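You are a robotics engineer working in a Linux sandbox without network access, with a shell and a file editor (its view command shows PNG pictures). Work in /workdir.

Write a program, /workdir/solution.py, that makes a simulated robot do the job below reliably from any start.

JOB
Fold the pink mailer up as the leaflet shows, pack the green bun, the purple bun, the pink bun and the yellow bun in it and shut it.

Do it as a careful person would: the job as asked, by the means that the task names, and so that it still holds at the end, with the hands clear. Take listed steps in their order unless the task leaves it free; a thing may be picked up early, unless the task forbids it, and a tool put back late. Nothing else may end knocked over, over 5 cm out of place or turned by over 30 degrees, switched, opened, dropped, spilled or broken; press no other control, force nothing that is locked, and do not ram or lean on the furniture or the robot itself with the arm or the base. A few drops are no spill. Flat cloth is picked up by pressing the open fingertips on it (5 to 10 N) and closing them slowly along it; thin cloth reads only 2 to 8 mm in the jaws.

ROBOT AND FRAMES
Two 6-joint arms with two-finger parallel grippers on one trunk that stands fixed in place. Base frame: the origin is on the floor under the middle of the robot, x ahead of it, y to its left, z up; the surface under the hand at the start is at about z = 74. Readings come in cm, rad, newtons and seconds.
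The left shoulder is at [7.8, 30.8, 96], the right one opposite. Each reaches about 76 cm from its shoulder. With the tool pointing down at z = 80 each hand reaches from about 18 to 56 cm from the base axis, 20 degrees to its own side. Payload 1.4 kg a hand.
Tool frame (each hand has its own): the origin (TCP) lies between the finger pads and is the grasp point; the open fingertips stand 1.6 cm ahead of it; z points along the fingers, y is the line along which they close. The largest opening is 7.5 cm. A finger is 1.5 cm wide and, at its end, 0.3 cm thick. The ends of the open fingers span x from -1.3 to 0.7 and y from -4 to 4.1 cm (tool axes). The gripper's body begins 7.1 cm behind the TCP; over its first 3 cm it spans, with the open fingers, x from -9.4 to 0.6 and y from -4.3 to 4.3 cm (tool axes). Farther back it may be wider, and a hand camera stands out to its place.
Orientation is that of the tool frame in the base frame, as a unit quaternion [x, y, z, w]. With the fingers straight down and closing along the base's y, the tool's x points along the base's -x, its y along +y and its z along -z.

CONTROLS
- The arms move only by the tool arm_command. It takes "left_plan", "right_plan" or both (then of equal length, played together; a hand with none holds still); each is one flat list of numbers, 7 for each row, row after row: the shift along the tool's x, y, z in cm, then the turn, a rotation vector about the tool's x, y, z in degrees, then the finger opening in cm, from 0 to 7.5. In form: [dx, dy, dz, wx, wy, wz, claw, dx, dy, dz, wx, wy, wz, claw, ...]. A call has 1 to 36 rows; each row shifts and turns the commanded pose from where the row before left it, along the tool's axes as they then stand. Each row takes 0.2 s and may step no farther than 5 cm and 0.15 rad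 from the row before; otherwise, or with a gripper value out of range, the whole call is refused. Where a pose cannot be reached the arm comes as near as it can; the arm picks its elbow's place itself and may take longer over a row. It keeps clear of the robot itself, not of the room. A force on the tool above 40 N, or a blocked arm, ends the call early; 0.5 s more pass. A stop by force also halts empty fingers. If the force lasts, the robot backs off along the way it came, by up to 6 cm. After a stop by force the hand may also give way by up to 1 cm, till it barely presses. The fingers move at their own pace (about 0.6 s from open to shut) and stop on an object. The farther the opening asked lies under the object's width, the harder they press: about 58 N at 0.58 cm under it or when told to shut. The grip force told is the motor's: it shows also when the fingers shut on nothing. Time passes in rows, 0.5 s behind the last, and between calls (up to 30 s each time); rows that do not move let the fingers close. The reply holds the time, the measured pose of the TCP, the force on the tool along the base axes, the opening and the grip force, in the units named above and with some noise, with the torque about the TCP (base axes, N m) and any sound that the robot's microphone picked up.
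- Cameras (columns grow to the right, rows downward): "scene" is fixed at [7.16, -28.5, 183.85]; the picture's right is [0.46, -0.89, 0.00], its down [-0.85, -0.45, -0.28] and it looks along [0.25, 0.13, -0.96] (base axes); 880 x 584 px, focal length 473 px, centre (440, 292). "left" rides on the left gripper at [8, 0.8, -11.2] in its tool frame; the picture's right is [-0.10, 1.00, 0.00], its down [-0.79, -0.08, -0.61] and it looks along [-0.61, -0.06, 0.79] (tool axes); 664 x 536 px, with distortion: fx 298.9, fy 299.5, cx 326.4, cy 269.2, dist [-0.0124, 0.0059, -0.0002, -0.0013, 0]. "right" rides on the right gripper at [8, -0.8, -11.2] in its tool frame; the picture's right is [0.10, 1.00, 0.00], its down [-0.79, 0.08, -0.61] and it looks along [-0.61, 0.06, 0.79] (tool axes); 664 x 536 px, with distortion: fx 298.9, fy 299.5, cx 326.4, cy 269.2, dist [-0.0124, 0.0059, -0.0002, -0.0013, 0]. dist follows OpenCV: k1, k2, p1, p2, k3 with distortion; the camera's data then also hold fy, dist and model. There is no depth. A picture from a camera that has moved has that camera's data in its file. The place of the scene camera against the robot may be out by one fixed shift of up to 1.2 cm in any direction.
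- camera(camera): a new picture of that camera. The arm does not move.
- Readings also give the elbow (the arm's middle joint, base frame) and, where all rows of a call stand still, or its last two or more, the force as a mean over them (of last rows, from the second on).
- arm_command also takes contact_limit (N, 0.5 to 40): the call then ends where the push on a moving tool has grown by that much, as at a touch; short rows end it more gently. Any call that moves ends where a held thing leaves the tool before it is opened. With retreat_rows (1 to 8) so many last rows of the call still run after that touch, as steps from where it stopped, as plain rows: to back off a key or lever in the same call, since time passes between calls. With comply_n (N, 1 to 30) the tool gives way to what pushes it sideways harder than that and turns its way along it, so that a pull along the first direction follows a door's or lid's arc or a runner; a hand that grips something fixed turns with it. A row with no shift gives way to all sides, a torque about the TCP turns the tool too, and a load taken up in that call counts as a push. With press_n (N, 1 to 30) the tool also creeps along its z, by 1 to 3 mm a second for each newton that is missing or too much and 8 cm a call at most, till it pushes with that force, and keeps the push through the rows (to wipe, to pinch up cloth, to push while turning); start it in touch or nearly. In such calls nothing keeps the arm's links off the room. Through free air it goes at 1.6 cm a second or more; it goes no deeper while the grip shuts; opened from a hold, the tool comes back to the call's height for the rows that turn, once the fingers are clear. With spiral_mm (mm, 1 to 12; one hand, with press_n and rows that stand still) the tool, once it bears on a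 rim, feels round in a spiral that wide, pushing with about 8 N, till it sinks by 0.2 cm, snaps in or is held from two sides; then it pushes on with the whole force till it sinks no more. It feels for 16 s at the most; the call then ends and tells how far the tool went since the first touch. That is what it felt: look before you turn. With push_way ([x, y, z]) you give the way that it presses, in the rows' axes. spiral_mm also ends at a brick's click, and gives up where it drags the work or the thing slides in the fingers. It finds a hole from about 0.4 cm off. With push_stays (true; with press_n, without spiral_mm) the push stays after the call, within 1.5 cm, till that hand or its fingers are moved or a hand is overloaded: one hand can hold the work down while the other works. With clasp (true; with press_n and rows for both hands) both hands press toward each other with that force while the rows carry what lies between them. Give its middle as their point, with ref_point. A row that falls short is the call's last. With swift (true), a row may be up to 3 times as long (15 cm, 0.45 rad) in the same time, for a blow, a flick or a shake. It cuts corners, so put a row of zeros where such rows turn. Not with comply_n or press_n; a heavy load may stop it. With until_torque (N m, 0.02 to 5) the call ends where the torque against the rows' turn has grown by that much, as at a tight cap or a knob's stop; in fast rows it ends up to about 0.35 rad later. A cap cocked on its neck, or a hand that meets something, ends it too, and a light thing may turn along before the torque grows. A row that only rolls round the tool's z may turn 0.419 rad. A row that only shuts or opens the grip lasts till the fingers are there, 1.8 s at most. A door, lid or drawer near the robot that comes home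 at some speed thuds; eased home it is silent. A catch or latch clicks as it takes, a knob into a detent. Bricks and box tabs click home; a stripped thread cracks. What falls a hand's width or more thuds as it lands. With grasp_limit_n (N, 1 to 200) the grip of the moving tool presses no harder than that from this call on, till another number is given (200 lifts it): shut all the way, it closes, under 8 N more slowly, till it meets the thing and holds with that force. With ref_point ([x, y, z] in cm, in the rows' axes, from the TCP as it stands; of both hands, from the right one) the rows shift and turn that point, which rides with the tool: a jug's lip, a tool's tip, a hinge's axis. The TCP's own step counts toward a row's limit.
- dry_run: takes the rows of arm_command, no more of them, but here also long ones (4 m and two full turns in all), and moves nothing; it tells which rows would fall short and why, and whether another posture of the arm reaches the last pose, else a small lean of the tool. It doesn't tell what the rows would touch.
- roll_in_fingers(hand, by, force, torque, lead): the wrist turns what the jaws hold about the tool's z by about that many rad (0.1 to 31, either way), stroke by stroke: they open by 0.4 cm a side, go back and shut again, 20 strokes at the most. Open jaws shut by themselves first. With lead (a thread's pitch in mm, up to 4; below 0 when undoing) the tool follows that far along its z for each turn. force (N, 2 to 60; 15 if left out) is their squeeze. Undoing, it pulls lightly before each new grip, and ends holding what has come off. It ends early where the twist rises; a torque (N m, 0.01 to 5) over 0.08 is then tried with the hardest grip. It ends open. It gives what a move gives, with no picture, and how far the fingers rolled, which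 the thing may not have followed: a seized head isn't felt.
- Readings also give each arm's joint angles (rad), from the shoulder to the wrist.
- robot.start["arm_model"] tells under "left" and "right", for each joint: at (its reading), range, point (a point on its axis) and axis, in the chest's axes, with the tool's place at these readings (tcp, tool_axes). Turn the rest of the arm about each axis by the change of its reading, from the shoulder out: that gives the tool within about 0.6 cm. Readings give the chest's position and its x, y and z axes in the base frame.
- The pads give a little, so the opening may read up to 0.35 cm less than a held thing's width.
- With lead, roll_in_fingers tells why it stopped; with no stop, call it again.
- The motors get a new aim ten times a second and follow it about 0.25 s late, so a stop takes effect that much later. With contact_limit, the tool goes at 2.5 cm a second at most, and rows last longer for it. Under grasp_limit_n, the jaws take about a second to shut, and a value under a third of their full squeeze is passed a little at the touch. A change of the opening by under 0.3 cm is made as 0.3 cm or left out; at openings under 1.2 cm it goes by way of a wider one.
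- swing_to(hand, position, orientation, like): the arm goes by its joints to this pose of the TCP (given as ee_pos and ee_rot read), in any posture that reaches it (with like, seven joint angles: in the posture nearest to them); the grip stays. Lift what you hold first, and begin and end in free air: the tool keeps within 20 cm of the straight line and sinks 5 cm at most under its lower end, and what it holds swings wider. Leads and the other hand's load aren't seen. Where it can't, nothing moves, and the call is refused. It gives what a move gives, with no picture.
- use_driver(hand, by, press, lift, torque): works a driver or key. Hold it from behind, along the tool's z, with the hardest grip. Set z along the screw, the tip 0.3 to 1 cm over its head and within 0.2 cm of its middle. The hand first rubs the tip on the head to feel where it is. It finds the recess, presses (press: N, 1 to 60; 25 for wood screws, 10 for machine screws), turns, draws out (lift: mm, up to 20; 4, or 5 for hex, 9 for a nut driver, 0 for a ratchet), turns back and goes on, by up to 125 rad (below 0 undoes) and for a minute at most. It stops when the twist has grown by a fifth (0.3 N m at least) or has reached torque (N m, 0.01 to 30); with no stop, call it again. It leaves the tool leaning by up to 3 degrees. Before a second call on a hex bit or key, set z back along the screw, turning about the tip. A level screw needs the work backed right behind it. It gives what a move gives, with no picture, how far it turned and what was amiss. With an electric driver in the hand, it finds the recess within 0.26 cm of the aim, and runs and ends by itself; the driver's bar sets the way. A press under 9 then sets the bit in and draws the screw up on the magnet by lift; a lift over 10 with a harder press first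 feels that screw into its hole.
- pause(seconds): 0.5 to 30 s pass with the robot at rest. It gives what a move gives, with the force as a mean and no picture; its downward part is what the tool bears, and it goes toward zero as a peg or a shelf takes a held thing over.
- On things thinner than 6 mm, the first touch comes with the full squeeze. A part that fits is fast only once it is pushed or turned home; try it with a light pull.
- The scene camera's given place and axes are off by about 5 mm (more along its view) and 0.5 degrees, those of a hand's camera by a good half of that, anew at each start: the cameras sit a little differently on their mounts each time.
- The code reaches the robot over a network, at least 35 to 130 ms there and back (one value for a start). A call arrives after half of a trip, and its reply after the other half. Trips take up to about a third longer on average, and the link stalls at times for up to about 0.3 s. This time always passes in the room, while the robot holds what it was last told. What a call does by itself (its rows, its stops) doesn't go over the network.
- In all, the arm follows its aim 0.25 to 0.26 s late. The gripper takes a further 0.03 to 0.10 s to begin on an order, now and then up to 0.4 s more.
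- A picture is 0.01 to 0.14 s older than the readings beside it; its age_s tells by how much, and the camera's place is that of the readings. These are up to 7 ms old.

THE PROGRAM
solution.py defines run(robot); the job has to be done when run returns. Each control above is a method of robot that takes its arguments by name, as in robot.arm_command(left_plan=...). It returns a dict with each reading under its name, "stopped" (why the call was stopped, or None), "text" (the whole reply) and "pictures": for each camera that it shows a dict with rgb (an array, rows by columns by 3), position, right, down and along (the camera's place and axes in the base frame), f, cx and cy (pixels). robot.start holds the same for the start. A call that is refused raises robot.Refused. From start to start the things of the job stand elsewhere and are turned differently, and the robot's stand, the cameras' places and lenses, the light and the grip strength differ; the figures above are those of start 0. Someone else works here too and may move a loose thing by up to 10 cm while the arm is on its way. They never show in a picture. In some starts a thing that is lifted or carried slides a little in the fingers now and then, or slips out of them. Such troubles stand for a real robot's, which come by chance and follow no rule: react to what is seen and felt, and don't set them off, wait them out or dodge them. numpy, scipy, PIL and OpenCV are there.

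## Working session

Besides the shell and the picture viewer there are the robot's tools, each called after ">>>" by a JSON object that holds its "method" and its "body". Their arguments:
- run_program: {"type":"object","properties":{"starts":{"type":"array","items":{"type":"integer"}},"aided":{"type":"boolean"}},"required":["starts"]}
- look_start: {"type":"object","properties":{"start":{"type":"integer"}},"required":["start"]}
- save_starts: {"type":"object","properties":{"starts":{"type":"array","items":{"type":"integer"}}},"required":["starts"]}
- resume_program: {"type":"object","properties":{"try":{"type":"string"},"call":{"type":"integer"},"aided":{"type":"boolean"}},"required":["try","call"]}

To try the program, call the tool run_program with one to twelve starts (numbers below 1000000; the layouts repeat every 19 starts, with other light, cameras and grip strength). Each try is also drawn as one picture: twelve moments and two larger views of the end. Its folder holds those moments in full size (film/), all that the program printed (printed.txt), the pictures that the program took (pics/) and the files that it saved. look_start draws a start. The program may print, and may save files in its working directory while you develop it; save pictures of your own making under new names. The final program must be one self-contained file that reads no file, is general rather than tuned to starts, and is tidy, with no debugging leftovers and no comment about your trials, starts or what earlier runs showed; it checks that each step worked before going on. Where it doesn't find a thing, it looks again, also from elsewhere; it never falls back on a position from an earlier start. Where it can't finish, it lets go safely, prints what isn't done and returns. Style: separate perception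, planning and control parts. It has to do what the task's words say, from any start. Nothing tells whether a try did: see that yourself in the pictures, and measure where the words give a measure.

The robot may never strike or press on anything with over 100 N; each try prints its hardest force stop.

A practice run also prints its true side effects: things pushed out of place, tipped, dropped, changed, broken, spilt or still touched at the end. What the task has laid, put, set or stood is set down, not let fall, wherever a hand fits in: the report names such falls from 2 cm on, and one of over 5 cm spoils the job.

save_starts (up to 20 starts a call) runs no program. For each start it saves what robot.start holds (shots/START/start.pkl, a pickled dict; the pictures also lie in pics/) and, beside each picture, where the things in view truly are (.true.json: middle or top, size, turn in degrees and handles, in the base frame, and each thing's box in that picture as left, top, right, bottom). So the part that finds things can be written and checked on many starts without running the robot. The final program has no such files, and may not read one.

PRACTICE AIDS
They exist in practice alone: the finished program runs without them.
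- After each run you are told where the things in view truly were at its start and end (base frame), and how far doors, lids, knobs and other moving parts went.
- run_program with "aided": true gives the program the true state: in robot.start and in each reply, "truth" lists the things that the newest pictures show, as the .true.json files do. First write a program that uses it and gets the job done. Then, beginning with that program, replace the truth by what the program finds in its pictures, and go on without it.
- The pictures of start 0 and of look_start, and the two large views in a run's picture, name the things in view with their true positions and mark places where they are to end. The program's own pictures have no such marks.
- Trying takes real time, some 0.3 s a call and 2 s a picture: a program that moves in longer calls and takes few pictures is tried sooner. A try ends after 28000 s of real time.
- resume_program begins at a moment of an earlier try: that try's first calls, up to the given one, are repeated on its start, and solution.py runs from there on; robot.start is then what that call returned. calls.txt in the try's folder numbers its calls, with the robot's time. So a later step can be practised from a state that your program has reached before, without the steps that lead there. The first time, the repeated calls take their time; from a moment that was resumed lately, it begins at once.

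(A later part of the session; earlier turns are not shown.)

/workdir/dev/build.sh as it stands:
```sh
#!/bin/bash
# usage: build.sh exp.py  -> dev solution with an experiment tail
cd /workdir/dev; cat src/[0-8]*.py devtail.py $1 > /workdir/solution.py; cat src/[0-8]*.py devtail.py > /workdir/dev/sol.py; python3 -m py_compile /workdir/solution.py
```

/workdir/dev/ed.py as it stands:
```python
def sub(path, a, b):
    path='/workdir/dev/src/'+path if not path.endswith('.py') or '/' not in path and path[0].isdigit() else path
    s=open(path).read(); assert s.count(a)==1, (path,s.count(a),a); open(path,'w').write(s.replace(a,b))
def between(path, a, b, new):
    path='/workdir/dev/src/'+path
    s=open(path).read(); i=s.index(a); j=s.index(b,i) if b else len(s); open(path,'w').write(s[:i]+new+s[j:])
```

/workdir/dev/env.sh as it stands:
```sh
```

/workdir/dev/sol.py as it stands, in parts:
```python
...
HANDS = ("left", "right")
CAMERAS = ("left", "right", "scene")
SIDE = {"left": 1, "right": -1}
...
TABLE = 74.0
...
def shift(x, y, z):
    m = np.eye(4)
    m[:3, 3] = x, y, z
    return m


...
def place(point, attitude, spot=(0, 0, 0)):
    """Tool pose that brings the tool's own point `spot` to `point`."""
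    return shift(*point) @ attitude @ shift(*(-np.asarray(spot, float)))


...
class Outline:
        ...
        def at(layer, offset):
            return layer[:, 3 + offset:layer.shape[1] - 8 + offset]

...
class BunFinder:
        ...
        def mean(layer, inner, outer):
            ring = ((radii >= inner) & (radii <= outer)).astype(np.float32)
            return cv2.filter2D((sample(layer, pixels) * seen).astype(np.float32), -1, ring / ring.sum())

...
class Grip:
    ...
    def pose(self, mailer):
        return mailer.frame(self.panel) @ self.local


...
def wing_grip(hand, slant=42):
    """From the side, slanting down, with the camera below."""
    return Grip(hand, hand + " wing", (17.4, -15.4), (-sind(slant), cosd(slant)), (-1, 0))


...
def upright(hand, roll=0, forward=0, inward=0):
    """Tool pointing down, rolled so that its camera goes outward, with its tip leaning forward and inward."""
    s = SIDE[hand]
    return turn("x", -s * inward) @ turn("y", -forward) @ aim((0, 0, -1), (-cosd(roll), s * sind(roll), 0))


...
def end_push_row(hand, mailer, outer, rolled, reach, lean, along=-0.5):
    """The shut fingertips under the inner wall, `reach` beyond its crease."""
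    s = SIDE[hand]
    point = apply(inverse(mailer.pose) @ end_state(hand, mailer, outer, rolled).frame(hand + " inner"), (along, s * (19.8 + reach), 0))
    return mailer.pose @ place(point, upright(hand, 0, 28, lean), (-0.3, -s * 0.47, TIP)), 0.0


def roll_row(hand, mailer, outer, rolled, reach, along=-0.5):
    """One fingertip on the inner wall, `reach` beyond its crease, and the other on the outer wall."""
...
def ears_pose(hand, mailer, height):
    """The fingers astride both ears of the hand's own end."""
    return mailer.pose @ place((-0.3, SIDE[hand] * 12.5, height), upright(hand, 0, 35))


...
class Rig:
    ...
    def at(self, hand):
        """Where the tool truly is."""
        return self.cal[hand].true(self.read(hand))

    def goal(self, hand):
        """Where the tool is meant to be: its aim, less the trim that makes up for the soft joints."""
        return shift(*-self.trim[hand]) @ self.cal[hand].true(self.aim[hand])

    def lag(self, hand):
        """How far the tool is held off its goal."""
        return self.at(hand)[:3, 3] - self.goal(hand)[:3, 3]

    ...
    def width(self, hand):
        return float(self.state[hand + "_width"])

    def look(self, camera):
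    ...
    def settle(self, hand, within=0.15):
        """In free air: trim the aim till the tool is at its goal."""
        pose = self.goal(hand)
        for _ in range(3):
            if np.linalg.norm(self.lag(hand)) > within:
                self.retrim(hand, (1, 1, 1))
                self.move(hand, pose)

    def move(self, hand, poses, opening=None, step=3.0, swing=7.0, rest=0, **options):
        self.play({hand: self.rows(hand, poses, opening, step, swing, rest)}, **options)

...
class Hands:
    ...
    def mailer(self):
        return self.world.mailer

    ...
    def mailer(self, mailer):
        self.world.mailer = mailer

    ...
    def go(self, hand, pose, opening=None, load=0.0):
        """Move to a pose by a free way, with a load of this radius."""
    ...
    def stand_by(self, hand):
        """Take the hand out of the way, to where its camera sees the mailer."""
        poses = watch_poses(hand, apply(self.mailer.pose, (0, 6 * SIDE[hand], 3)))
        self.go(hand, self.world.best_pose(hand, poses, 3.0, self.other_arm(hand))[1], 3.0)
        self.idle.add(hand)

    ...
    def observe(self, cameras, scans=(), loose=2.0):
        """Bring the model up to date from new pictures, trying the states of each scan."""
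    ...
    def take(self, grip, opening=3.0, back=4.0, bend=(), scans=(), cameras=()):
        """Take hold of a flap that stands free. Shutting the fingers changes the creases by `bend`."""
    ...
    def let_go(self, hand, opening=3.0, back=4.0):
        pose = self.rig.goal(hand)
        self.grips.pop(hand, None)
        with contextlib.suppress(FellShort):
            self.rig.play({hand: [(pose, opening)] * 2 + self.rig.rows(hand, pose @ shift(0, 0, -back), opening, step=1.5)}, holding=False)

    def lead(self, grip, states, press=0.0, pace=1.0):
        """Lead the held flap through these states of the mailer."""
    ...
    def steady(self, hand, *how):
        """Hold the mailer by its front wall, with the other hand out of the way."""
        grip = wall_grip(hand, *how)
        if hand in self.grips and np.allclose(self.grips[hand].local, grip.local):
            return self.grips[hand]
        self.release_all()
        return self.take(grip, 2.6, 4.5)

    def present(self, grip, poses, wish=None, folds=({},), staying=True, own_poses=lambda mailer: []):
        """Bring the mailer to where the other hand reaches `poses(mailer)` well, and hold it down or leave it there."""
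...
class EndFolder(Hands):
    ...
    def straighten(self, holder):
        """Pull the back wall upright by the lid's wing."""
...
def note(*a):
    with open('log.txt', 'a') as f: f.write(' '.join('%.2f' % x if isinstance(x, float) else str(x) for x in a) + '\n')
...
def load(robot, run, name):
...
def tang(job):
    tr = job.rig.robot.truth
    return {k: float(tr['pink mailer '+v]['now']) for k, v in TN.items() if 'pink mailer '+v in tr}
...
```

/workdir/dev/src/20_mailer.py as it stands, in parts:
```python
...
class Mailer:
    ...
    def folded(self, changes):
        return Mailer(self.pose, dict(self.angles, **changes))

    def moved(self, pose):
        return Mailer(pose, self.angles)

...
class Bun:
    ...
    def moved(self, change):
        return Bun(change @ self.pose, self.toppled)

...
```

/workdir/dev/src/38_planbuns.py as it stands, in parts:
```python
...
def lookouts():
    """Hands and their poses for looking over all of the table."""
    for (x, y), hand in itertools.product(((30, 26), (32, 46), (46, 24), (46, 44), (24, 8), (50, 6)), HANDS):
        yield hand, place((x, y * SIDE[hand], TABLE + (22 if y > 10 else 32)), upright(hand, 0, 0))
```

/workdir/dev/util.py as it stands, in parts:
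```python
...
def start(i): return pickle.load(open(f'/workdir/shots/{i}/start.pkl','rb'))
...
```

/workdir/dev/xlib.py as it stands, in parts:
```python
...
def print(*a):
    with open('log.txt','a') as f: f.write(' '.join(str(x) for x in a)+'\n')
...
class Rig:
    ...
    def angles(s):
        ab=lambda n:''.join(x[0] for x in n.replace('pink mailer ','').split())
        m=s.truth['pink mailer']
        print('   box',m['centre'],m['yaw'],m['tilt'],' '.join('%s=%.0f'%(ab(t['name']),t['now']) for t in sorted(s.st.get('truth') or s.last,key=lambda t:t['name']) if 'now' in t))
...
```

```bash
cd /workdir/dev; . ./env.sh; python3 - <<'EOF'
from ed import *
between('38_planbuns.py','def lookouts',None,'''def lookouts():
    """Hands and their poses for looking over all of the table."""
    for (x, y, z, lean), hand in itertools.product(((28, 26, 21, 0), (30, 46, 21, 0), (44, 24, 21, 14), (42, 44, 21, 14), (24, 8, 29, 20)), HANDS):
        yield hand, place((x, y * SIDE[hand], TABLE + z), upright(hand, 0, lean))


''')
EOF
for d in /workdir/runs/0{5,6,7}*; do [ -f $d/log.txt ] && grep -E ' (clamp|clamped|rolled) w' $d/log.txt | head -6 | python3 -c "
import sys,re
for l in sys.stdin:
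    g=lambda k:(re.search(r' %s=([-0-9.]+)'%k,l) or [0,'-'])[1]
    m=re.search(r'(clamp\w*|rolled) w (\S+) (\w) p (\S+ \S+ \S+) e (\S+ \S+ \S+) r (\S+ \S+ \S+) F (\S+ \S+ \S+)',l)
    if m: print('$(basename $d)',*m.groups(),sep=' | ',end=' '); print('bw',g('bw'),'fw',g('fw'),'rbe',g('rbe'),'rfe',g('rfe'),'lwt',g('lwt'),'liw',g('liw'))
"; done | tail -60
```

```text
067_start0 | rolled | 2.38 | l | -1.2 11.6 3.3 | 0.34 -0.14 0.42 | -0.2 -1.2 0.4 | 1 0 3 bw - fw 87.8 rbe 90.5 rfe 90.1 lwt 65.6 liw 98.2
067_start10 | rolled | 2.62 | l | -1.2 11.6 3.1 | 0.29 -0.17 0.14 | 0.2 -0.8 0.3 | 1 -0 2 bw - fw 87.5 rbe 92.0 rfe 90.2 lwt 68.3 liw 94.6
067_start13 | rolled | 2.60 | l | -1.1 11.6 3.1 | 0.43 -0.16 0.22 | -0.1 -0.8 0.1 | 1 0 2 bw 78.6 fw 87.3 rbe 91.1 rfe 90.1 lwt 65.2 liw 97.3
068_start10 | clamp | 0.24 | r | -0.2 -12.4 3.4 | 0.06 0.06 -0.00 | -0.2 0.1 0.1 | 0 0 -0 bw 78.7 fw 82.2 rbe 90.6 rfe 90.5 lwt - liw -
068_start10 | clamped | 0.20 | r | 0.5 -12.4 2.4 | 0.80 0.15 0.56 | -0.1 -1.7 -0.2 | -2 -0 6 bw 85.8 fw 89.8 rbe 90.7 rfe 90.9 lwt - liw -
068_start10 | rolled | 2.62 | l | -1.4 11.5 3.1 | 0.16 -0.21 0.23 | -0.1 -0.3 0.2 | 0 -1 0 bw - fw - rbe 91.3 rfe 91.5 lwt 88.5 liw 74.4
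068_start10 | rolled | 2.55 | r | -1.1 -11.5 3.4 | 0.45 0.22 0.48 | 0.0 -1.3 -0.1 | -4 -3 14 bw - fw 89.3 rbe 90.2 rfe 89.7 lwt 94.0 liw 85.4
068_start10 | rolled | 2.58 | r | -1.5 -11.9 3.0 | 0.00 -0.16 0.02 | -0.6 -0.1 -0.1 | 0 -1 1 bw - fw 89.5 rbe 89.5 rfe 89.5 lwt 94.0 liw 85.4
069_start0 | clamp | 0.29 | r | -0.4 -12.5 3.3 | -0.09 -0.02 -0.12 | -0.1 0.1 0.1 | 0 0 -0 bw 77.3 fw 82.4 rbe 90.5 rfe 90.4 lwt - liw -
069_start0 | clamped | 0.23 | r | 0.3 -12.3 2.2 | 0.61 0.23 0.45 | 0.2 -1.8 -0.2 | -2 -0 9 bw 83.6 fw 91.3 rbe 92.3 rfe 92.5 lwt - liw -
069_start0 | rolled | 2.60 | l | -1.0 11.6 3.2 | 0.47 -0.11 0.33 | -0.4 -0.7 0.2 | -0 0 2 bw - fw - rbe 91.8 rfe 92.1 lwt 69.8 liw 92.2
069_start0 | clamp | 0.23 | r | -0.3 -12.5 3.5 | 0.05 0.03 0.08 | -0.2 -0.1 0.1 | -0 0 0 bw 77.4 fw 82.4 rbe 91.4 rfe 91.3 lwt - liw -
069_start0 | clamped | 0.23 | r | 0.7 -12.2 2.4 | 0.96 0.31 0.58 | 0.5 -2.3 -0.1 | -0 -0 2 bw 87.8 fw 85.8 rbe 92.4 rfe 92.2 lwt - liw -
069_start0 | rolled | 2.53 | l | -1.2 11.6 3.3 | 0.32 -0.15 0.34 | -0.5 -0.4 0.2 | 0 -0 0 bw - fw - rbe 91.6 rfe 91.4 lwt 54.6 liw 108.4
069_start2 | clamp | 0.28 | r | -0.1 -12.4 3.4 | 0.18 0.12 0.05 | 0.2 -0.1 -0.1 | 0 -0 -0 bw 78.9 fw 82.3 rbe 90.4 rfe 90.1 lwt - liw 1.3
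069_start2 | clamped | 0.23 | r | 0.3 -12.1 2.3 | 0.63 0.37 0.45 | 0.3 -1.1 0.2 | -2 -1 5 bw 89.2 fw 88.0 rbe 90.4 rfe 90.5 lwt - liw 1.3
069_start2 | rolled | 2.53 | l | -1.1 11.6 3.4 | 0.42 -0.20 0.48 | -0.5 -1.5 0.2 | -1 1 13 bw - fw - rbe 90.8 rfe 90.9 lwt 98.4 liw 61.5
069_start2 | rolled | 2.67 | r | -0.6 -11.6 3.5 | 0.92 0.16 0.58 | -0.2 -2.8 -0.6 | -2 -3 15 bw - fw 89.0 rbe 90.0 rfe 90.0 lwt 88.9 liw 90.4
069_start3 | clamp | 0.23 | r | -0.2 -12.5 3.4 | 0.13 -0.00 0.02 | -0.1 0.0 -0.2 | -0 -0 0 bw 76.9 fw 82.1 rbe 90.4 rfe 90.4 lwt - liw 1.3
069_start3 | clamped | 0.23 | r | 0.6 -12.2 2.5 | 0.94 0.34 0.67 | 0.1 -2.2 -0.2 | -3 -1 8 bw 85.6 fw 86.6 rbe 91.3 rfe 91.6 lwt - liw 1.3
069_start3 | rolled | 2.52 | l | -1.2 11.7 3.5 | 0.35 -0.08 0.62 | -0.2 -0.9 0.3 | -4 1 13 bw - fw - rbe 91.6 rfe 91.9 lwt 97.1 liw 63.0
069_start3 | rolled | 2.67 | r | -1.0 -11.6 3.4 | 0.48 0.14 0.47 | 0.6 -1.0 -0.2 | -3 -1 13 bw - fw 88.8 rbe 89.8 rfe 90.1 lwt 86.1 liw 93.2
069_start4 | clamp | 0.27 | r | -0.1 -12.4 3.4 | 0.23 0.14 -0.01 | -0.1 -0.2 -0.5 | -0 -0 0 bw 77.8 fw 82.1 rbe 89.2 rfe 89.3 lwt - liw -
069_start4 | clamped | 0.20 | r | 0.5 -12.3 2.2 | 0.76 0.19 0.35 | 0.2 -1.5 -0.4 | -3 -1 6 bw 88.7 fw 87.3 rbe 89.6 rfe 89.4 lwt - liw -
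069_start4 | rolled | 2.58 | l | -1.0 11.5 3.6 | 0.49 -0.23 0.70 | -0.1 -1.5 0.2 | -2 1 13 bw - fw - rbe 89.8 rfe 89.7 lwt 98.9 liw 60.3
069_start4 | rolled | 2.62 | r | -0.9 -11.5 3.4 | 0.62 0.26 0.52 | 0.7 -1.2 -0.3 | 0 -0 5 bw - fw 89.0 rbe 89.5 rfe 89.5 lwt 90.1 liw 89.3
069_start8 | clamp | 0.29 | r | -0.2 -12.3 3.3 | 0.06 0.16 -0.10 | 0.5 0.1 -0.2 | -0 -0 0 bw 77.2 fw 81.8 rbe 91.3 rfe 91.5 lwt - liw -
069_start8 | clamped | 0.23 | r | 0.1 -12.2 2.1 | 0.38 0.28 0.30 | 0.9 -1.0 -0.0 | -3 0 9 bw 89.1 fw 88.0 rbe 91.0 rfe 91.0 lwt - liw -
069_start8 | rolled | 2.58 | l | -1.2 11.7 3.1 | 0.30 -0.09 0.23 | -0.5 -0.7 0.3 | -0 -1 1 bw - fw - rbe 90.9 rfe 91.1 lwt 85.5 liw 77.5
069_start8 | rolled | 2.55 | r | -0.7 -11.6 4.0 | 0.83 0.15 1.05 | 0.5 -2.4 -0.3 | -3 -1 13 bw 89.1 fw 89.3 rbe - rfe 90.0 lwt 89.2 liw -
```

```bash
cd /workdir/dev; for d in /workdir/runs/068_start10 /workdir/runs/069_start{0,2,3,4,8}; do grep -A3 -E ' clamped w' $d/log.txt | grep -E 'clamped|see' | sed -E 's/ (rbe|rfe|riw|row|rwt|lbe|lfe|liw|low|lwt|lo|lt|li|ro|rt|ri)=[-0-9.]*//g; s/moved.*share//; s/ p .*F / F /' | cut -c1-170; done; grep -h ' see ' /workdir/runs/069_start*/log.txt | python3 -c "
import sys,re,numpy as np
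D={}
for l in sys.stdin:
    a,b=l.split('|'); cam=a.split()[3]
    for k,t in (('b','bw'),('f','fw')):
        x=re.search(r' %s=([-0-9.]+)'%k,a); y=re.search(r' %s=([-0-9.]+)'%t,b)
        if x and y and 70<float(y[1])<86: D.setdefault((k,cam),[]).append(float(x[1])-float(y[1]))
for k,v in sorted(D.items()): print(k,len(v),np.round([np.mean(v),np.std(v),np.min(v),np.max(v)],1))
"
```

```text
t484 #313 clamped w 0.20 r F -2 -0 6 | (41.2 -1.8 4) bw=85.8 fw=89.8 rlw=-1.2
t488 #315 see l 39.82 -1.60 4.1  0.62/133 f=93 b=86 | (41.2 -1.8 4) fw=89.8 rlw=-1.2
t451 #302 clamped w 0.23 r F -2 -0 9 | (40.9 -0.5 4) bw=83.6 fw=91.3 tf=-1.4
t455 #304 see l 39.79 -1.30 4.6  0.63/112 f=92 b=84 | (40.9 -0.5 4) fw=91.3
t545 #364 clamped w 0.23 r F -0 -0 2 | (41.4 -0.3 2) bw=87.8 fw=85.8 tf=-1.3
t549 #366 see l 40.05 -0.93 2.6  0.65/137 f=87 b=86 | (41.5 -0.3 2)
t637 #427 clamped w 0.23 r F -1 0 8 | (41.6 -0.5 2) bw=86.2 fw=86.1 tf=-1.2
t641 #429 see l 40.30 -1.14 2.5  0.64/136 f=88 b=85 | (41.6 -0.5 2)
t442 #278 clamped w 0.23 r F -2 -1 5 | (37.9 -1.7 6) bw=89.2 fw=88.0 llw=1.4
t446 #280 see l 39.17 -1.36 5.4  0.70/122 f=91 b=88 | (37.9 -1.7 6) bw=89.2 fw=88.1
t461 #305 clamped w 0.23 r F -3 -1 8 | (39.2 -1.2 4) bw=85.6 fw=86.6 l=0.8 tf=-0.9
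t465 #307 see l 39.84 -1.46 4.1  0.65/127 f=90 b=86 | (39.2 -1.2 4) bw=85.6 fw=86.6
t454 #305 clamped w 0.20 r F -3 -1 6 | (39.8 -1.0 2) bw=88.7 fw=87.3 l=0.8
t458 #307 see l 39.70 -1.42 2.3  0.59/132 f=91 b=88 | (39.8 -1.0 2) bw=88.7 fw=87.3
t490 #318 clamped w 0.23 r F -3 0 9 | (40.7 -1.8 4) bw=89.1 fw=88.0 rlw=-1.2 tf=-0.9
t494 #320 see l 39.56 -1.60 3.5  0.65/130 f=91 b=89 | (40.7 -1.8 4) fw=88.0 rlw=-1.2
('b', 'l') 6 [-0.8  0.7 -1.7  0.4]
('b', 'r') 10 [-0.3  0.5 -1.1  0.6]
('b', 'rs') 1 [-46.4   0.  -46.4 -46.4]
('f', 'l') 6 [ 0.3  0.4 -0.3  1. ]
('f', 'r') 19 [ 0.2  0.5 -0.7  1.2]
('f', 'sr') 1 [1.3 0.  1.3 1.3]
```

```bash
cd /workdir/dev; . ./env.sh; grep -h checkpoint /workdir/runs/069_start{0,3,8}/log.txt | cut -c1-60 | grep -E 'raise_left|held_left|lock_right|pack_yellow|fold_tuck'; cat > x_clamp.py <<'EOF'
@guarded
def run(robot):
    name=min(CK,key=lambda k:abs(CK[k]-robot.start['t'])); job=load(robot,name,'raise_left_end'); rig=job.rig
    hand,other='left','right'
    grip=job.steady(other)
    if job.mailer.angles['back']<77: job.straighten(grip)
    job.present(grip, lambda m: [end_push_row(hand, m, 35, 10, 4.4, 60)[0] @ shift(0, 0, -4), roll_row(hand, m, 84, 55, 4.4)[0], roll_row(hand, m, 90, 180, 5)[0]],
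                     (39, -2, 3), staying=False, own_poses=lambda m: [ears_pose(other, m, z) for z in (2, 8)])
    hand='right'
    for lean,force,x,z0,z1 in [(l,f,x,a,b) for l,f,a,b in ((35,6,3.4,1.8),(45,6,3.3,1.6),(45,10,3.3,1.6)) for x in (-0.8,-0.3,0.2,0.7)]:
        P=lambda z: job.mailer.pose @ place((x, SIDE[hand] * 12.5, z), upright(hand, 0, lean))
        job.go(hand, P(z0) @ shift(0, 0, -6), 3.0)
        job.observe([hand,'left'])
        rig.move(hand, [P(z0) @ shift(0, 0, -back) for back in (6, 0)], step=1.5)
        rig.settle(hand)
        rig.move(hand, rig.goal(hand), 0.0, rest=6, grasp_limit_n=force)
        b0=tang(job)
        rig.move(hand, P(z1), step=0.3, holding=False)
        rig.look('left'); b1=tang(job)
        rig.move(hand, rig.goal(hand), 0.0, rest=3, holding=False, grasp_limit_n=200)
        keep=job.mailer; job.mailer=keep.folded({'front':88,'back':86})
        job.observe(['left','scene']); b2=tang(job)
        note('CL',lean,force,x,'w %.2f'%rig.width(hand),'rest %.1f %.1f soft %.1f %.1f hard %.1f %.1f'%tuple(b[k] for b in (b0,b1,b2) for k in ('back','front')),'seen %.1f %.1f'%(job.mailer.angles['back'],job.mailer.angles['front']),'lag',rig.lag(hand),'F',rig.force(hand))
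        job.mailer=keep.moved(job.mailer.pose)
        job.let_go(hand,2.5,7)
EOF
python3 - <<'EOF'
import re
ck={}
for s in (0,3,8):
    for l in open('/workdir/runs/069_start%d/log.txt'%s):
        m=re.match(r'== checkpoint raise_left_end call (\d+) t ([\d.]+)',l)
        if m: ck['069_start%d'%s]=float(m[2])
open('x_clamp.py','a').write('CK=%r\n'%ck)
EOF
./build.sh x_clamp.py; tail -1 x_clamp.py
```

```text
== checkpoint raise_left_end call 272 t 404.80 (41.6 1.1 0) 
== checkpoint held_left call 302 t 451.50 (40.9 -0.5 4) bw=8
== checkpoint held_left call 364 t 545.90 (41.4 -0.3 2) bw=8
== checkpoint held_left call 427 t 637.40 (41.6 -0.5 2) bw=8
== checkpoint raise_left_end call 275 t 413.40 (39.9 0.5 0) 
== checkpoint held_left call 305 t 461.60 (39.2 -1.2 4) bw=8
== checkpoint lock_right_end call 348 t 539.30 (37.5 2.0 0) 
== checkpoint pack_yellow_bun call 472 t 696.70 (31.5 0.1 -1
== checkpoint fold_tuck call 542 t 806.90 (31.3 -8.4 -18) bw
== checkpoint raise_left_end call 289 t 446.60 (41.5 -0.2 0)
== checkpoint held_left call 318 t 490.40 (40.7 -1.8 4) bw=8
== checkpoint lock_right_end call 364 t 576.30 (34.2 9.6 9) 
CK={'069_start0': 404.8, '069_start3': 413.4, '069_start8': 446.6}
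```

>>> {"method": "resume_program", "body": {"try": "069_start0", "call": 272, "aided": true}}

```text
start 0: the program ran to its end; ended at 620 s after 179 calls; force stops 0; side effects: bun mailer right side is still touched; picture: runs/073_start0/film.png
truly, at the start (base frame, cm): pink mailer middle [30.4, -4.3, 74.1], turned -99.0 degrees; green bun middle [45.7, 16.3, 76.0], turned -110.0 degrees; pink mailer inside top [30.8, -4.3, 74.3], turned -99.0 degrees; purple bun middle [46.9, 32.1, 76.0], turned -146.0 degrees; pink bun middle [49.4, -38.4, 76.0], turned -120.0 degrees; yellow bun middle [24.6, -43.6, 76.0], turned -108.0 degrees; pink mailer right back ear middle [36.2, -20.1, 74.1], turned to 0.0 degrees (shut 90.0, open 0.0); pink mailer right outer wall middle [27.9, -20.1, 74.1], turned to -0.0 degrees (shut 90.0, open 0.0); pink mailer right wall top middle [27.4, -23.5, 74.1], turned to -0.0 degrees (shut 90.0, open 0.0); pink mailer right inner wall middle [26.8, -26.9, 74.1], turned to -0.0 degrees (shut 90.0, open 0.0); pink mailer right lid wing middle [44.5, -20.7, 74.1], turned to 0.0 degrees (shut 90.0, open 0.0); pink mailer right front ear middle [20.1, -17.6, 74.1], turned to -0.0 degrees (shut 90.0, open 0.0); pink mailer back wall middle [38.6, -5.6, 74.1], turned to -0.0 degrees (shut 90.0, open 0.0); pink mailer lid middle [46.7, -6.9, 74.1], turned to -0.0 degrees (shut 90.0, open 0.0); pink mailer front wall middle [22.2, -3.0, 74.1], turned to 0.0 degrees (shut 90.0, open 0.0); pink mailer tuck flap middle [54.4, -8.1, 74.1], turned to -0.0 degrees (shut 90.0, open 0.0)
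truly, at the end (base frame, cm): pink mailer middle [53.1, -0.4, 74.1], turned -101.0 degrees; green bun middle [33.7, 45.7, 76.0], turned -91.0 degrees; pink mailer inside top [53.5, -0.5, 74.3], turned -101.0 degrees; purple bun middle [45.4, 45.6, 76.0], turned 179.0 degrees; pink bun middle [44.7, -48.0, 76.0], turned -90.0 degrees; yellow bun middle [24.6, -43.6, 76.0], turned -108.0 degrees; pink mailer right outer wall middle [50.2, -15.7, 75.8], turned to 30.8 degrees (shut 90.0, open 0.0); pink mailer right back ear middle [54.2, -13.4, 77.5], turned to 87.8 degrees (shut 90.0, open 0.0); pink mailer right front ear middle [47.2, -12.1, 77.6], turned to 87.3 degrees (shut 90.0, open 0.0); pink mailer right wall top middle [49.7, -18.6, 77.6], turned to 0.9 degrees (shut 90.0, open 0.0); pink mailer right inner wall middle [49.1, -21.4, 79.4], turned to 1.0 degrees (shut 90.0, open 0.0); pink mailer right lid wing middle [57.6, -15.5, 85.2], turned to 0.0 degrees (shut 90.0, open 0.0); pink mailer back wall middle [58.7, -1.5, 77.3], turned to 79.2 degrees (shut 90.0, open 0.0); pink mailer front wall middle [47.3, 0.7, 77.2], turned to 76.8 degrees (shut 90.0, open 0.0); pink mailer lid middle [60.2, -1.7, 85.2], turned to 0.1 degrees (shut 90.0, open 0.0); mailer leaflet middle [72.6, -17.2, 87.3], turned -85.0 degrees
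truly, parts that move: pink mailer right back ear turns from 90 (shut) to 0 (open) degrees: 0 at the start, 0 to 153.7 on the way, 87.8 at the end; pink mailer right outer wall turns from 90 (shut) to 0 (open) degrees: -0 at the start, -0 to 88.7 on the way, 30.8 at the end; pink mailer right wall top turns from 90 (shut) to 0 (open) degrees: -0 at the start, -0 to 7.5 on the way, 0.9 at the end; pink mailer right inner wall turns from 90 (shut) to 0 (open) degrees: -0 at the start, -0 to 6.8 on the way, 1 at the end; pink mailer right lid wing turns from 90 (shut) to 0 (open) degrees: 0 at the start, 0 to 0 on the way, 0 at the end; pink mailer right front ear turns from 90 (shut) to 0 (open) degrees: -0 at the start, -10.8 to 152.5 on the way, 87.3 at the end; pink mailer back wall turns from 90 (shut) to 0 (open) degrees: -0 at the start, -0 to 137.6 on the way, 79.2 at the end; pink mailer lid turns from 90 (shut) to 0 (open) degrees: -0 at the start, -1.7 to 1.3 on the way, 0.1 at the end
```

>>> {"method": "resume_program", "body": {"try": "069_start3", "call": 275, "aided": true}}

```text
start 3: the program ran to its end; ended at 623 s after 171 calls; force stops 0; side effects: none; picture: runs/074_start3/film.png
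truly, at the start (base frame, cm): pink mailer middle [30.4, -7.5, 74.1], turned -120.0 degrees; green bun middle [53.0, 19.7, 76.0], turned 129.0 degrees; pink mailer inside top [30.8, -7.7, 74.3], turned -120.0 degrees; purple bun middle [36.4, 23.3, 76.0], turned 64.0 degrees; pink bun middle [49.5, -45.1, 76.0], turned -136.0 degrees; yellow bun middle [31.4, -48.1, 76.0], turned 164.0 degrees; pink mailer right back ear middle [30.1, -24.4, 74.1], turned to 0.0 degrees (shut 90.0, open 0.0); pink mailer left front ear middle [30.8, 9.3, 74.1], turned to -0.0 degrees (shut 90.0, open 0.0); pink mailer front wall middle [23.3, -3.3, 74.1], turned to 0.0 degrees (shut 90.0, open 0.0); pink mailer right lid wing middle [37.6, -27.9, 74.1], turned to 0.0 degrees (shut 90.0, open 0.0); pink mailer right outer wall middle [22.4, -21.3, 74.1], turned to -0.0 degrees (shut 90.0, open 0.0); pink mailer back wall middle [37.6, -11.7, 74.1], turned to -0.0 degrees (shut 90.0, open 0.0); pink mailer left outer wall middle [38.5, 6.3, 74.1], turned to -0.0 degrees (shut 90.0, open 0.0); pink mailer right wall top middle [20.6, -24.4, 74.1], turned to -0.0 degrees (shut 90.0, open 0.0); pink mailer lid middle [44.7, -15.8, 74.1], turned to -0.0 degrees (shut 90.0, open 0.0); pink mailer left wall top middle [40.2, 9.3, 74.1], turned to -0.0 degrees (shut 90.0, open 0.0)
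truly, at the end (base frame, cm): pink mailer middle [50.6, -5.0, 74.1], turned -111.0 degrees; green bun middle [49.7, 45.0, 76.0], turned 90.0 degrees; pink mailer inside top [50.9, -5.2, 74.3], turned -111.0 degrees; pink bun middle [49.5, -45.1, 76.0], turned -136.0 degrees; yellow bun middle [31.4, -48.1, 76.0], turned 164.0 degrees; pink mailer right front ear middle [42.6, -15.6, 77.6], turned to 83.2 degrees (shut 90.0, open 0.0); pink mailer right outer wall middle [44.9, -19.5, 75.7], turned to 28.5 degrees (shut 90.0, open 0.0); pink mailer right wall top middle [43.7, -22.4, 77.3], turned to 0.9 degrees (shut 90.0, open 0.0); pink mailer right back ear middle [49.3, -17.9, 77.5], turned to 90.4 degrees (shut 90.0, open 0.0); pink mailer right inner wall middle [42.7, -25.1, 79.0], turned to 1.0 degrees (shut 90.0, open 0.0); pink mailer front wall middle [45.2, -2.9, 77.2], turned to 77.7 degrees (shut 90.0, open 0.0); pink mailer right lid wing middle [52.3, -20.7, 85.2], turned to 0.0 degrees (shut 90.0, open 0.0); pink mailer back wall middle [55.9, -7.1, 77.3], turned to 78.9 degrees (shut 90.0, open 0.0); pink mailer lid middle [57.4, -7.7, 85.2], turned to 0.0 degrees (shut 90.0, open 0.0); pink mailer tuck flap middle [58.8, -8.3, 92.9], turned to -0.9 degrees (shut 90.0, open 0.0); pink mailer left front ear middle [51.8, 7.9, 77.6], turned to 89.9 degrees (shut 90.0, open 0.0)
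truly, parts that move: pink mailer right back ear turns from 90 (shut) to 0 (open) degrees: 0 at the start, 0 to 154.9 on the way, 90.4 at the end; pink mailer left front ear turns from 90 (shut) to 0 (open) degrees: -0 at the start, -5.9 to 153.5 on the way, 89.9 at the end; pink mailer front wall turns from 90 (shut) to 0 (open) degrees: 0 at the start, 0 to 138.7 on the way, 77.7 at the end; pink mailer right lid wing turns from 90 (shut) to 0 (open) degrees: 0 at the start, 0 to 0.1 on the way, 0 at the end; pink mailer right outer wall turns from 90 (shut) to 0 (open) degrees: -0 at the start, -0 to 85 on the way, 28.5 at the end; pink mailer back wall turns from 90 (shut) to 0 (open) degrees: -0 at the start, -0 to 138 on the way, 78.9 at the end; pink mailer left outer wall turns from 90 (shut) to 0 (open) degrees: -0 at the start, -0 to 88.1 on the way, 40 at the end; pink mailer right wall top turns from 90 (shut) to 0 (open) degrees: -0 at the start, -0 to 7.4 on the way, 0.9 at the end
```

```bash
cd /workdir/runs; for d in $(ls -d * | tail -2); do echo $d; grep -E '^CL|Error|XX|Setback' $d/log.txt; done
```

```text
073_start0
CL 35 6 -0.80 w 0.21 rest 77.4 82.4 soft 77.9 86.2 hard 78.0 86.2 seen 78.4 89.7 lag [0.87 0.53 1.05] F [-7.35 -1.18 21.14]
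CL 35 6 -0.30 w 0.23 rest 77.0 82.3 soft 85.9 91.4 hard 86.1 91.4 seen 86.1 94.0 lag [0.33 0.2  0.35] F [-4.18 -0.9   9.57]
CL 35 6 0.20 w 0.29 rest 79.2 82.4 soft 89.5 86.3 hard 89.6 86.5 seen 88.9 89.7 lag [0.37 0.09 0.34] F [-2.82 -0.59  7.5 ]
CL 35 6 0.70 w 0.21 rest 79.0 82.4 soft 91.0 82.2 hard 91.2 82.3 seen 90.6 85.0 lag [0.48 0.28 0.59] F [-2.09 -0.23  7.28]
CL 45 6 -0.80 w 0.17 rest 77.8 76.8 soft 78.0 79.3 hard 78.0 79.3 seen 78.7 81.1 lag [1.26 0.22 1.26] F [-4.99 -1.71 11.75]
CL 45 6 -0.30 w 0.23 rest 77.0 73.7 soft 84.5 77.7 hard 84.5 77.7 seen 84.8 79.1 lag [0.73 0.36 0.79] F [-0.92 -1.06  7.47]
CL 45 6 0.20 w 0.23 rest 78.3 75.8 soft 82.5 75.8 hard 82.6 75.8 seen 83.6 77.3 lag [1.35 0.27 1.04] F [-2.42 -0.33  7.83]
CL 45 6 0.70 w 0.29 rest 78.2 73.8 soft 82.2 75.3 hard 81.6 75.8 seen 83.0 77.2 lag [0.73 0.2  0.96] F [-6.68 -2.88 18.54]
CL 45 10 -0.80 w 0.19 rest 78.7 72.5 soft 82.2 77.7 hard 82.0 77.6 seen 82.9 80.2 lag [1.01 0.59 0.98] F [-2.26  0.34  8.35]
CL 45 10 -0.30 w 0.23 rest 79.0 76.7 soft 82.3 80.7 hard 82.2 80.6 seen 82.9 83.7 lag [1.07 0.24 0.95] F [-4.57 -0.1  10.08]
CL 45 10 0.20 w 0.27 rest 78.7 78.5 soft 86.4 79.0 hard 86.5 79.0 seen 86.7 81.7 lag [0.89 0.24 0.83] F [-3.05 -0.73  8.73]
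CL 45 10 0.70 w 0.25 rest 78.5 76.8 soft 83.6 76.8 hard 83.6 76.8 seen 84.3 79.0 lag [1.22 0.16 1.07] F [-3.25 -0.9   8.59]
074_start3
CL 35 6 -0.80 w 0.23 rest 76.8 82.1 soft 80.0 87.3 hard 80.0 87.3 seen 79.9 89.4 lag [1.21 0.82 0.99] F [-2.17  0.98 10.8 ]
CL 35 6 -0.30 w 0.23 rest 79.0 80.2 soft 88.3 89.5 hard 88.4 89.6 seen 87.8 92.0 lag [0.55 0.18 0.3 ] F [-2.88 -0.94  7.98]
CL 35 6 0.20 w 0.23 rest 79.3 82.1 soft 85.0 82.0 hard 85.2 82.0 seen 84.6 83.9 lag [1.19 0.22 0.93] F [-3.64 -0.38 11.04]
CL 35 6 0.70 w 0.25 rest 79.2 82.0 soft 88.2 81.9 hard 88.4 81.9 seen 87.6 83.7 lag [0.96 0.29 0.73] F [-3.76 -0.63 10.01]
CL 45 6 -0.80 w 0.23 rest 78.6 81.6 soft 79.9 84.3 hard 79.6 84.1 seen 79.9 86.0 lag [1.35 0.69 1.28] F [-7.56 -1.26 21.36]
CL 45 6 -0.30 w 0.25 rest 77.4 73.2 soft 81.9 75.9 hard 81.9 75.9 seen 82.3 77.3 lag [1.32 0.14 1.04] F [-4.21 -0.47 11.51]
CL 45 6 0.20 w 0.30 rest 78.5 73.5 soft 84.6 75.5 hard 83.7 76.1 seen 83.9 77.3 lag [0.77 0.09 0.82] F [-5.93 -3.03 18.05]
CL 45 6 0.70 w 0.20 rest 78.8 77.7 soft 87.2 77.9 hard 87.0 78.2 seen 86.6 79.5 lag [0.62 0.1  0.79] F [-6.22 -3.08 16.62]
CL 45 10 -0.80 w 0.23 rest 78.7 79.1 soft 81.4 83.2 hard 81.3 83.1 seen 81.5 87.1 lag [0.93 0.58 1.11] F [-8.26 -1.03 20.62]
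CL 45 10 -0.30 w 0.23 rest 78.0 74.3 soft 82.3 74.7 hard 82.3 74.7 seen 82.6 76.2 lag [1.22 0.08 1.08] F [-3.55  0.19  9.42]
CL 45 10 0.20 w 0.28 rest 78.7 73.4 soft 86.4 73.3 hard 86.2 73.4 seen 86.0 74.4 lag [0.24 0.01 0.81] F [-5.54 -1.53 16.25]
CL 45 10 0.70 w 0.20 rest 78.9 75.4 soft 85.4 75.3 hard 85.4 75.4 seen 84.4 77.2 lag [0.53 0.01 0.85] F [-7.37 -1.79 19.53]
```

```bash
cd /workdir/dev; . ./env.sh; CK=$(tail -1 x_clamp.py); cat > x_clamp.py <<'EOF'
@guarded
def run(robot):
    name=min(CK,key=lambda k:abs(CK[k]-robot.start['t'])); job=load(robot,name,'raise_left_end'); rig=job.rig
    wing=wing_grip('left')
    for mode,xs in (('W',(-1.1,-0.7,-0.3,0.1)),('F',(-0.3,0.1,0.5,0.9))):
      hand,other='left','right'
      grip=job.steady(other)
      job.present(grip, lambda m: [end_push_row(hand, m, 35, 10, 4.4, 60)[0] @ shift(0, 0, -4), roll_row(hand, m, 84, 55, 4.4)[0], roll_row(hand, m, 90, 180, 5)[0],wing.pose(m) @ shift(0, 0, -4), wing.pose(m.folded({"back": 90}))],
                     (39, -2, 3), staying=False, own_poses=lambda m: [ears_pose(other, m, z) for z in (2, 8)])
      hand='right'
      for x in xs:
        P=lambda z: job.mailer.pose @ place((x, SIDE[hand] * 12.5, z), upright(hand, 0, 35))
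        keep=job.mailer
        if mode=='W':
            g=job.take(wing); job.lead(g,[job.mailer.folded({'back':88,'lid':2,g.panel:3})],press=0.1)
        else:
            g=job.steady('left'); job.lead(g,[job.mailer.folded({'front':88.5})],press=0.1)
        job.go(hand, P(3.4) @ shift(0, 0, -6), 3.0)
        job.observe([hand]); s0=dict(job.mailer.angles)
        rig.move(hand, [P(3.4) @ shift(0, 0, -back) for back in (6, 0)], step=1.5)
        rig.settle(hand)
        rig.move(hand, rig.goal(hand), 0.0, rest=6, grasp_limit_n=5)
        rig.look('scene'); b0=tang(job)
        end=P(2.2 if mode=='W' else 2.0)
        rig.move(hand, end, step=0.3, holding=False)
        rig.look('scene'); b1=tang(job); l1=rig.lag(hand)
        rig.move(hand, shift(*-l1)@end, step=0.3, holding=False)
        rig.look('scene'); b2=tang(job); l2=rig.at(hand)[:3,3]-end[:3,3]
        rig.move(hand, rig.goal(hand), 0.0, rest=3, holding=False, grasp_limit_n=200)
        job.let_go('left',2.2,4.5); job.stand_by('left')
        job.observe(['left','scene']); b3=tang(job)
        note('CL',mode,x,'w %.2f'%rig.width(hand),'held %.1f %.1f soft %.1f %.1f more %.1f %.1f free %.1f %.1f'%tuple(b[k] for b in (b0,b1,b2,b3) for k in ('back','front')),'seen0 %.1f %.1f'%(s0['back'],s0['front']),'seen %.1f %.1f'%(job.mailer.angles['back'],job.mailer.angles['front']),'lag',l1,l2,'F',rig.force(hand))
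        job.mailer=keep.moved(job.mailer.pose)
        job.let_go(hand,1.2,7); job.stand_by(hand); job.observe(CAMERAS)
EOF
echo "$CK" >> x_clamp.py; ./build.sh x_clamp.py
```

```text
(no output)
```

>>> {"method": "resume_program", "body": {"try": "069_start0", "call": 272, "aided": true}}

```text
start 0: the program ran to its end; ended at 695 s after 230 calls; force stops 0; side effects: none; picture: runs/075_start0/film.png
truly, at the start (base frame, cm): pink mailer middle [30.4, -4.3, 74.1], turned -99.0 degrees; green bun middle [45.7, 16.3, 76.0], turned -110.0 degrees; pink mailer inside top [30.8, -4.3, 74.3], turned -99.0 degrees; purple bun middle [46.9, 32.1, 76.0], turned -146.0 degrees; pink bun middle [49.4, -38.4, 76.0], turned -120.0 degrees; yellow bun middle [24.6, -43.6, 76.0], turned -108.0 degrees; pink mailer right back ear middle [36.2, -20.1, 74.1], turned to 0.0 degrees (shut 90.0, open 0.0); pink mailer right outer wall middle [27.9, -20.1, 74.1], turned to -0.0 degrees (shut 90.0, open 0.0); pink mailer right wall top middle [27.4, -23.5, 74.1], turned to -0.0 degrees (shut 90.0, open 0.0); pink mailer right inner wall middle [26.8, -26.9, 74.1], turned to -0.0 degrees (shut 90.0, open 0.0); pink mailer right lid wing middle [44.5, -20.7, 74.1], turned to 0.0 degrees (shut 90.0, open 0.0); pink mailer right front ear middle [20.1, -17.6, 74.1], turned to -0.0 degrees (shut 90.0, open 0.0); pink mailer back wall middle [38.6, -5.6, 74.1], turned to -0.0 degrees (shut 90.0, open 0.0); pink mailer lid middle [46.7, -6.9, 74.1], turned to -0.0 degrees (shut 90.0, open 0.0); pink mailer front wall middle [22.2, -3.0, 74.1], turned to 0.0 degrees (shut 90.0, open 0.0); pink mailer tuck flap middle [54.4, -8.1, 74.1], turned to -0.0 degrees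 (shut 90.0, open 0.0)
truly, at the end (base frame, cm): pink mailer middle [40.9, -2.4, 74.1], turned -85.0 degrees; green bun middle [33.7, 45.7, 76.0], turned -91.0 degrees; pink mailer inside top [41.3, -2.4, 74.3], turned -85.0 degrees; purple bun middle [45.4, 45.6, 76.0], turned 179.0 degrees; pink bun middle [44.7, -48.0, 76.0], turned -90.0 degrees; yellow bun middle [24.6, -43.6, 76.0], turned -108.0 degrees; pink mailer left inner wall middle [39.0, 18.2, 80.4], turned to 1.0 degrees (shut 90.0, open 0.0); pink mailer left wall top middle [39.3, 15.6, 78.2], turned to 1.0 degrees (shut 90.0, open 0.0); pink mailer right inner wall middle [42.8, -23.7, 79.5], turned to 1.0 degrees (shut 90.0, open 0.0); pink mailer left lid wing middle [47.0, 12.2, 85.2], turned to -0.1 degrees (shut 90.0, open 0.0); pink mailer right front ear middle [38.7, -15.2, 77.4], turned to 90.0 degrees (shut 90.0, open 0.0); pink mailer left front ear middle [36.5, 9.7, 77.4], turned to 90.1 degrees (shut 90.0, open 0.0); pink mailer right wall top middle [42.6, -20.9, 77.6], turned to 0.9 degrees (shut 90.0, open 0.0); pink mailer right lid wing middle [49.5, -15.7, 85.2], turned to 0.0 degrees (shut 90.0, open 0.0); pink mailer left outer wall middle [39.5, 12.8, 76.1], turned to 37.9 degrees (shut 90.0, open 0.0); pink mailer right outer wall middle [42.3, -17.9, 75.8], turned to 31.4 degrees (shut 90.0, open 0.0)
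truly, parts that move: pink mailer right back ear turns from 90 (shut) to 0 (open) degrees: 0 at the start, 0 to 93.5 on the way, 90 at the end; pink mailer right outer wall turns from 90 (shut) to 0 (open) degrees: -0 at the start, -0 to 40.5 on the way, 31.4 at the end; pink mailer right wall top turns from 90 (shut) to 0 (open) degrees: -0 at the start, -0 to 1.3 on the way, 0.9 at the end; pink mailer right inner wall turns from 90 (shut) to 0 (open) degrees: -0 at the start, -0 to 1.3 on the way, 1 at the end; pink mailer right lid wing turns from 90 (shut) to 0 (open) degrees: 0 at the start, 0 to 0 on the way, 0 at the end; pink mailer right front ear turns from 90 (shut) to 0 (open) degrees: -0 at the start, -0 to 93.9 on the way, 90 at the end; pink mailer back wall turns from 90 (shut) to 0 (open) degrees: -0 at the start, -0 to 92.7 on the way, 79 at the end; pink mailer lid turns from 90 (shut) to 0 (open) degrees: -0 at the start, -1.5 to 2.7 on the way, -1.2 at the end
```

```bash
cd /workdir/runs; for d in $(ls -d * | tail -1); do echo $d; grep -E '^CL|Error|XX|Setback|^stand' $d/log.txt; done
```

```text
075_start0
stand [39 -2  3] [44. -6. 15.] 1.50
CL W -1.10 w 0.23 held 88.5 82.3 soft 88.5 82.3 more 88.5 82.3 free 92.7 88.6 seen0 87.6 82.7 seen 90.9 93.0 lag [0.63 0.16 0.54] [0.67 0.16 0.26] F [ 0.2 -0.3  8.5]
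CL W -0.70 w 0.23 held 87.9 78.1 soft 87.9 78.1 more 87.9 78.1 free 89.6 83.9 seen0 88.1 78.6 seen 88.2 88.0 lag [0.65 0.14 0.55] [0.65 0.15 0.28] F [ 0.1 -0.9  7.8]
CL W -0.30 w 0.23 held 87.0 82.4 soft 87.0 82.4 more 87.0 82.4 free 91.3 87.5 seen0 87.4 82.9 seen 89.6 91.7 lag [0.81 0.1  1.  ] [0.86 0.38 0.48] F [ 0.1 -1.   9.4]
CL W 0.10 w 0.23 held 87.3 80.0 soft 87.3 80.0 more 87.3 80.0 free 92.5 79.6 seen0 87.9 80.8 seen 90.0 79.0 lag [1.   0.35 0.73] [0.89 0.28 0.42] F [-1.5 -1.7  8.3]
stand [39 -2  3] [38. -2.  3.] 1.50
CL F -0.30 w 0.23 held 75.4 87.8 soft 75.4 88.2 more 75.4 88.2 free 87.3 88.3 seen0 74.9 89.1 seen 85.8 92.7 lag [0.17 0.15 0.35] [ 0.21  0.03 -0.02] F [-2.8 -0.9 11.7]
CL F 0.10 w 0.21 held 77.7 87.7 soft 77.7 88.0 more 77.7 88.1 free 85.8 88.1 seen0 77.4 88.8 seen 84.8 92.4 lag [0.3  0.1  0.44] [0.24 0.25 0.06] F [-3.  -2.1  8.1]
CL F 0.50 w 0.21 held 77.7 88.3 soft 77.7 87.4 more 77.7 87.4 free 92.7 87.4 seen0 77.3 89.3 seen 90.8 92.1 lag [0.25 0.09 0.28] [0.18 0.13 0.07] F [-0.2 -0.6  6.6]
CL F 0.90 w 0.21 held 77.3 87.1 soft 77.3 86.5 more 77.3 86.2 free 91.4 83.3 seen0 76.7 88.8 seen 89.7 87.8 lag [ 0.07 -0.05  0.4 ] [0.14 0.14 0.06] F [-3.1 -0.8  7.3]
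```

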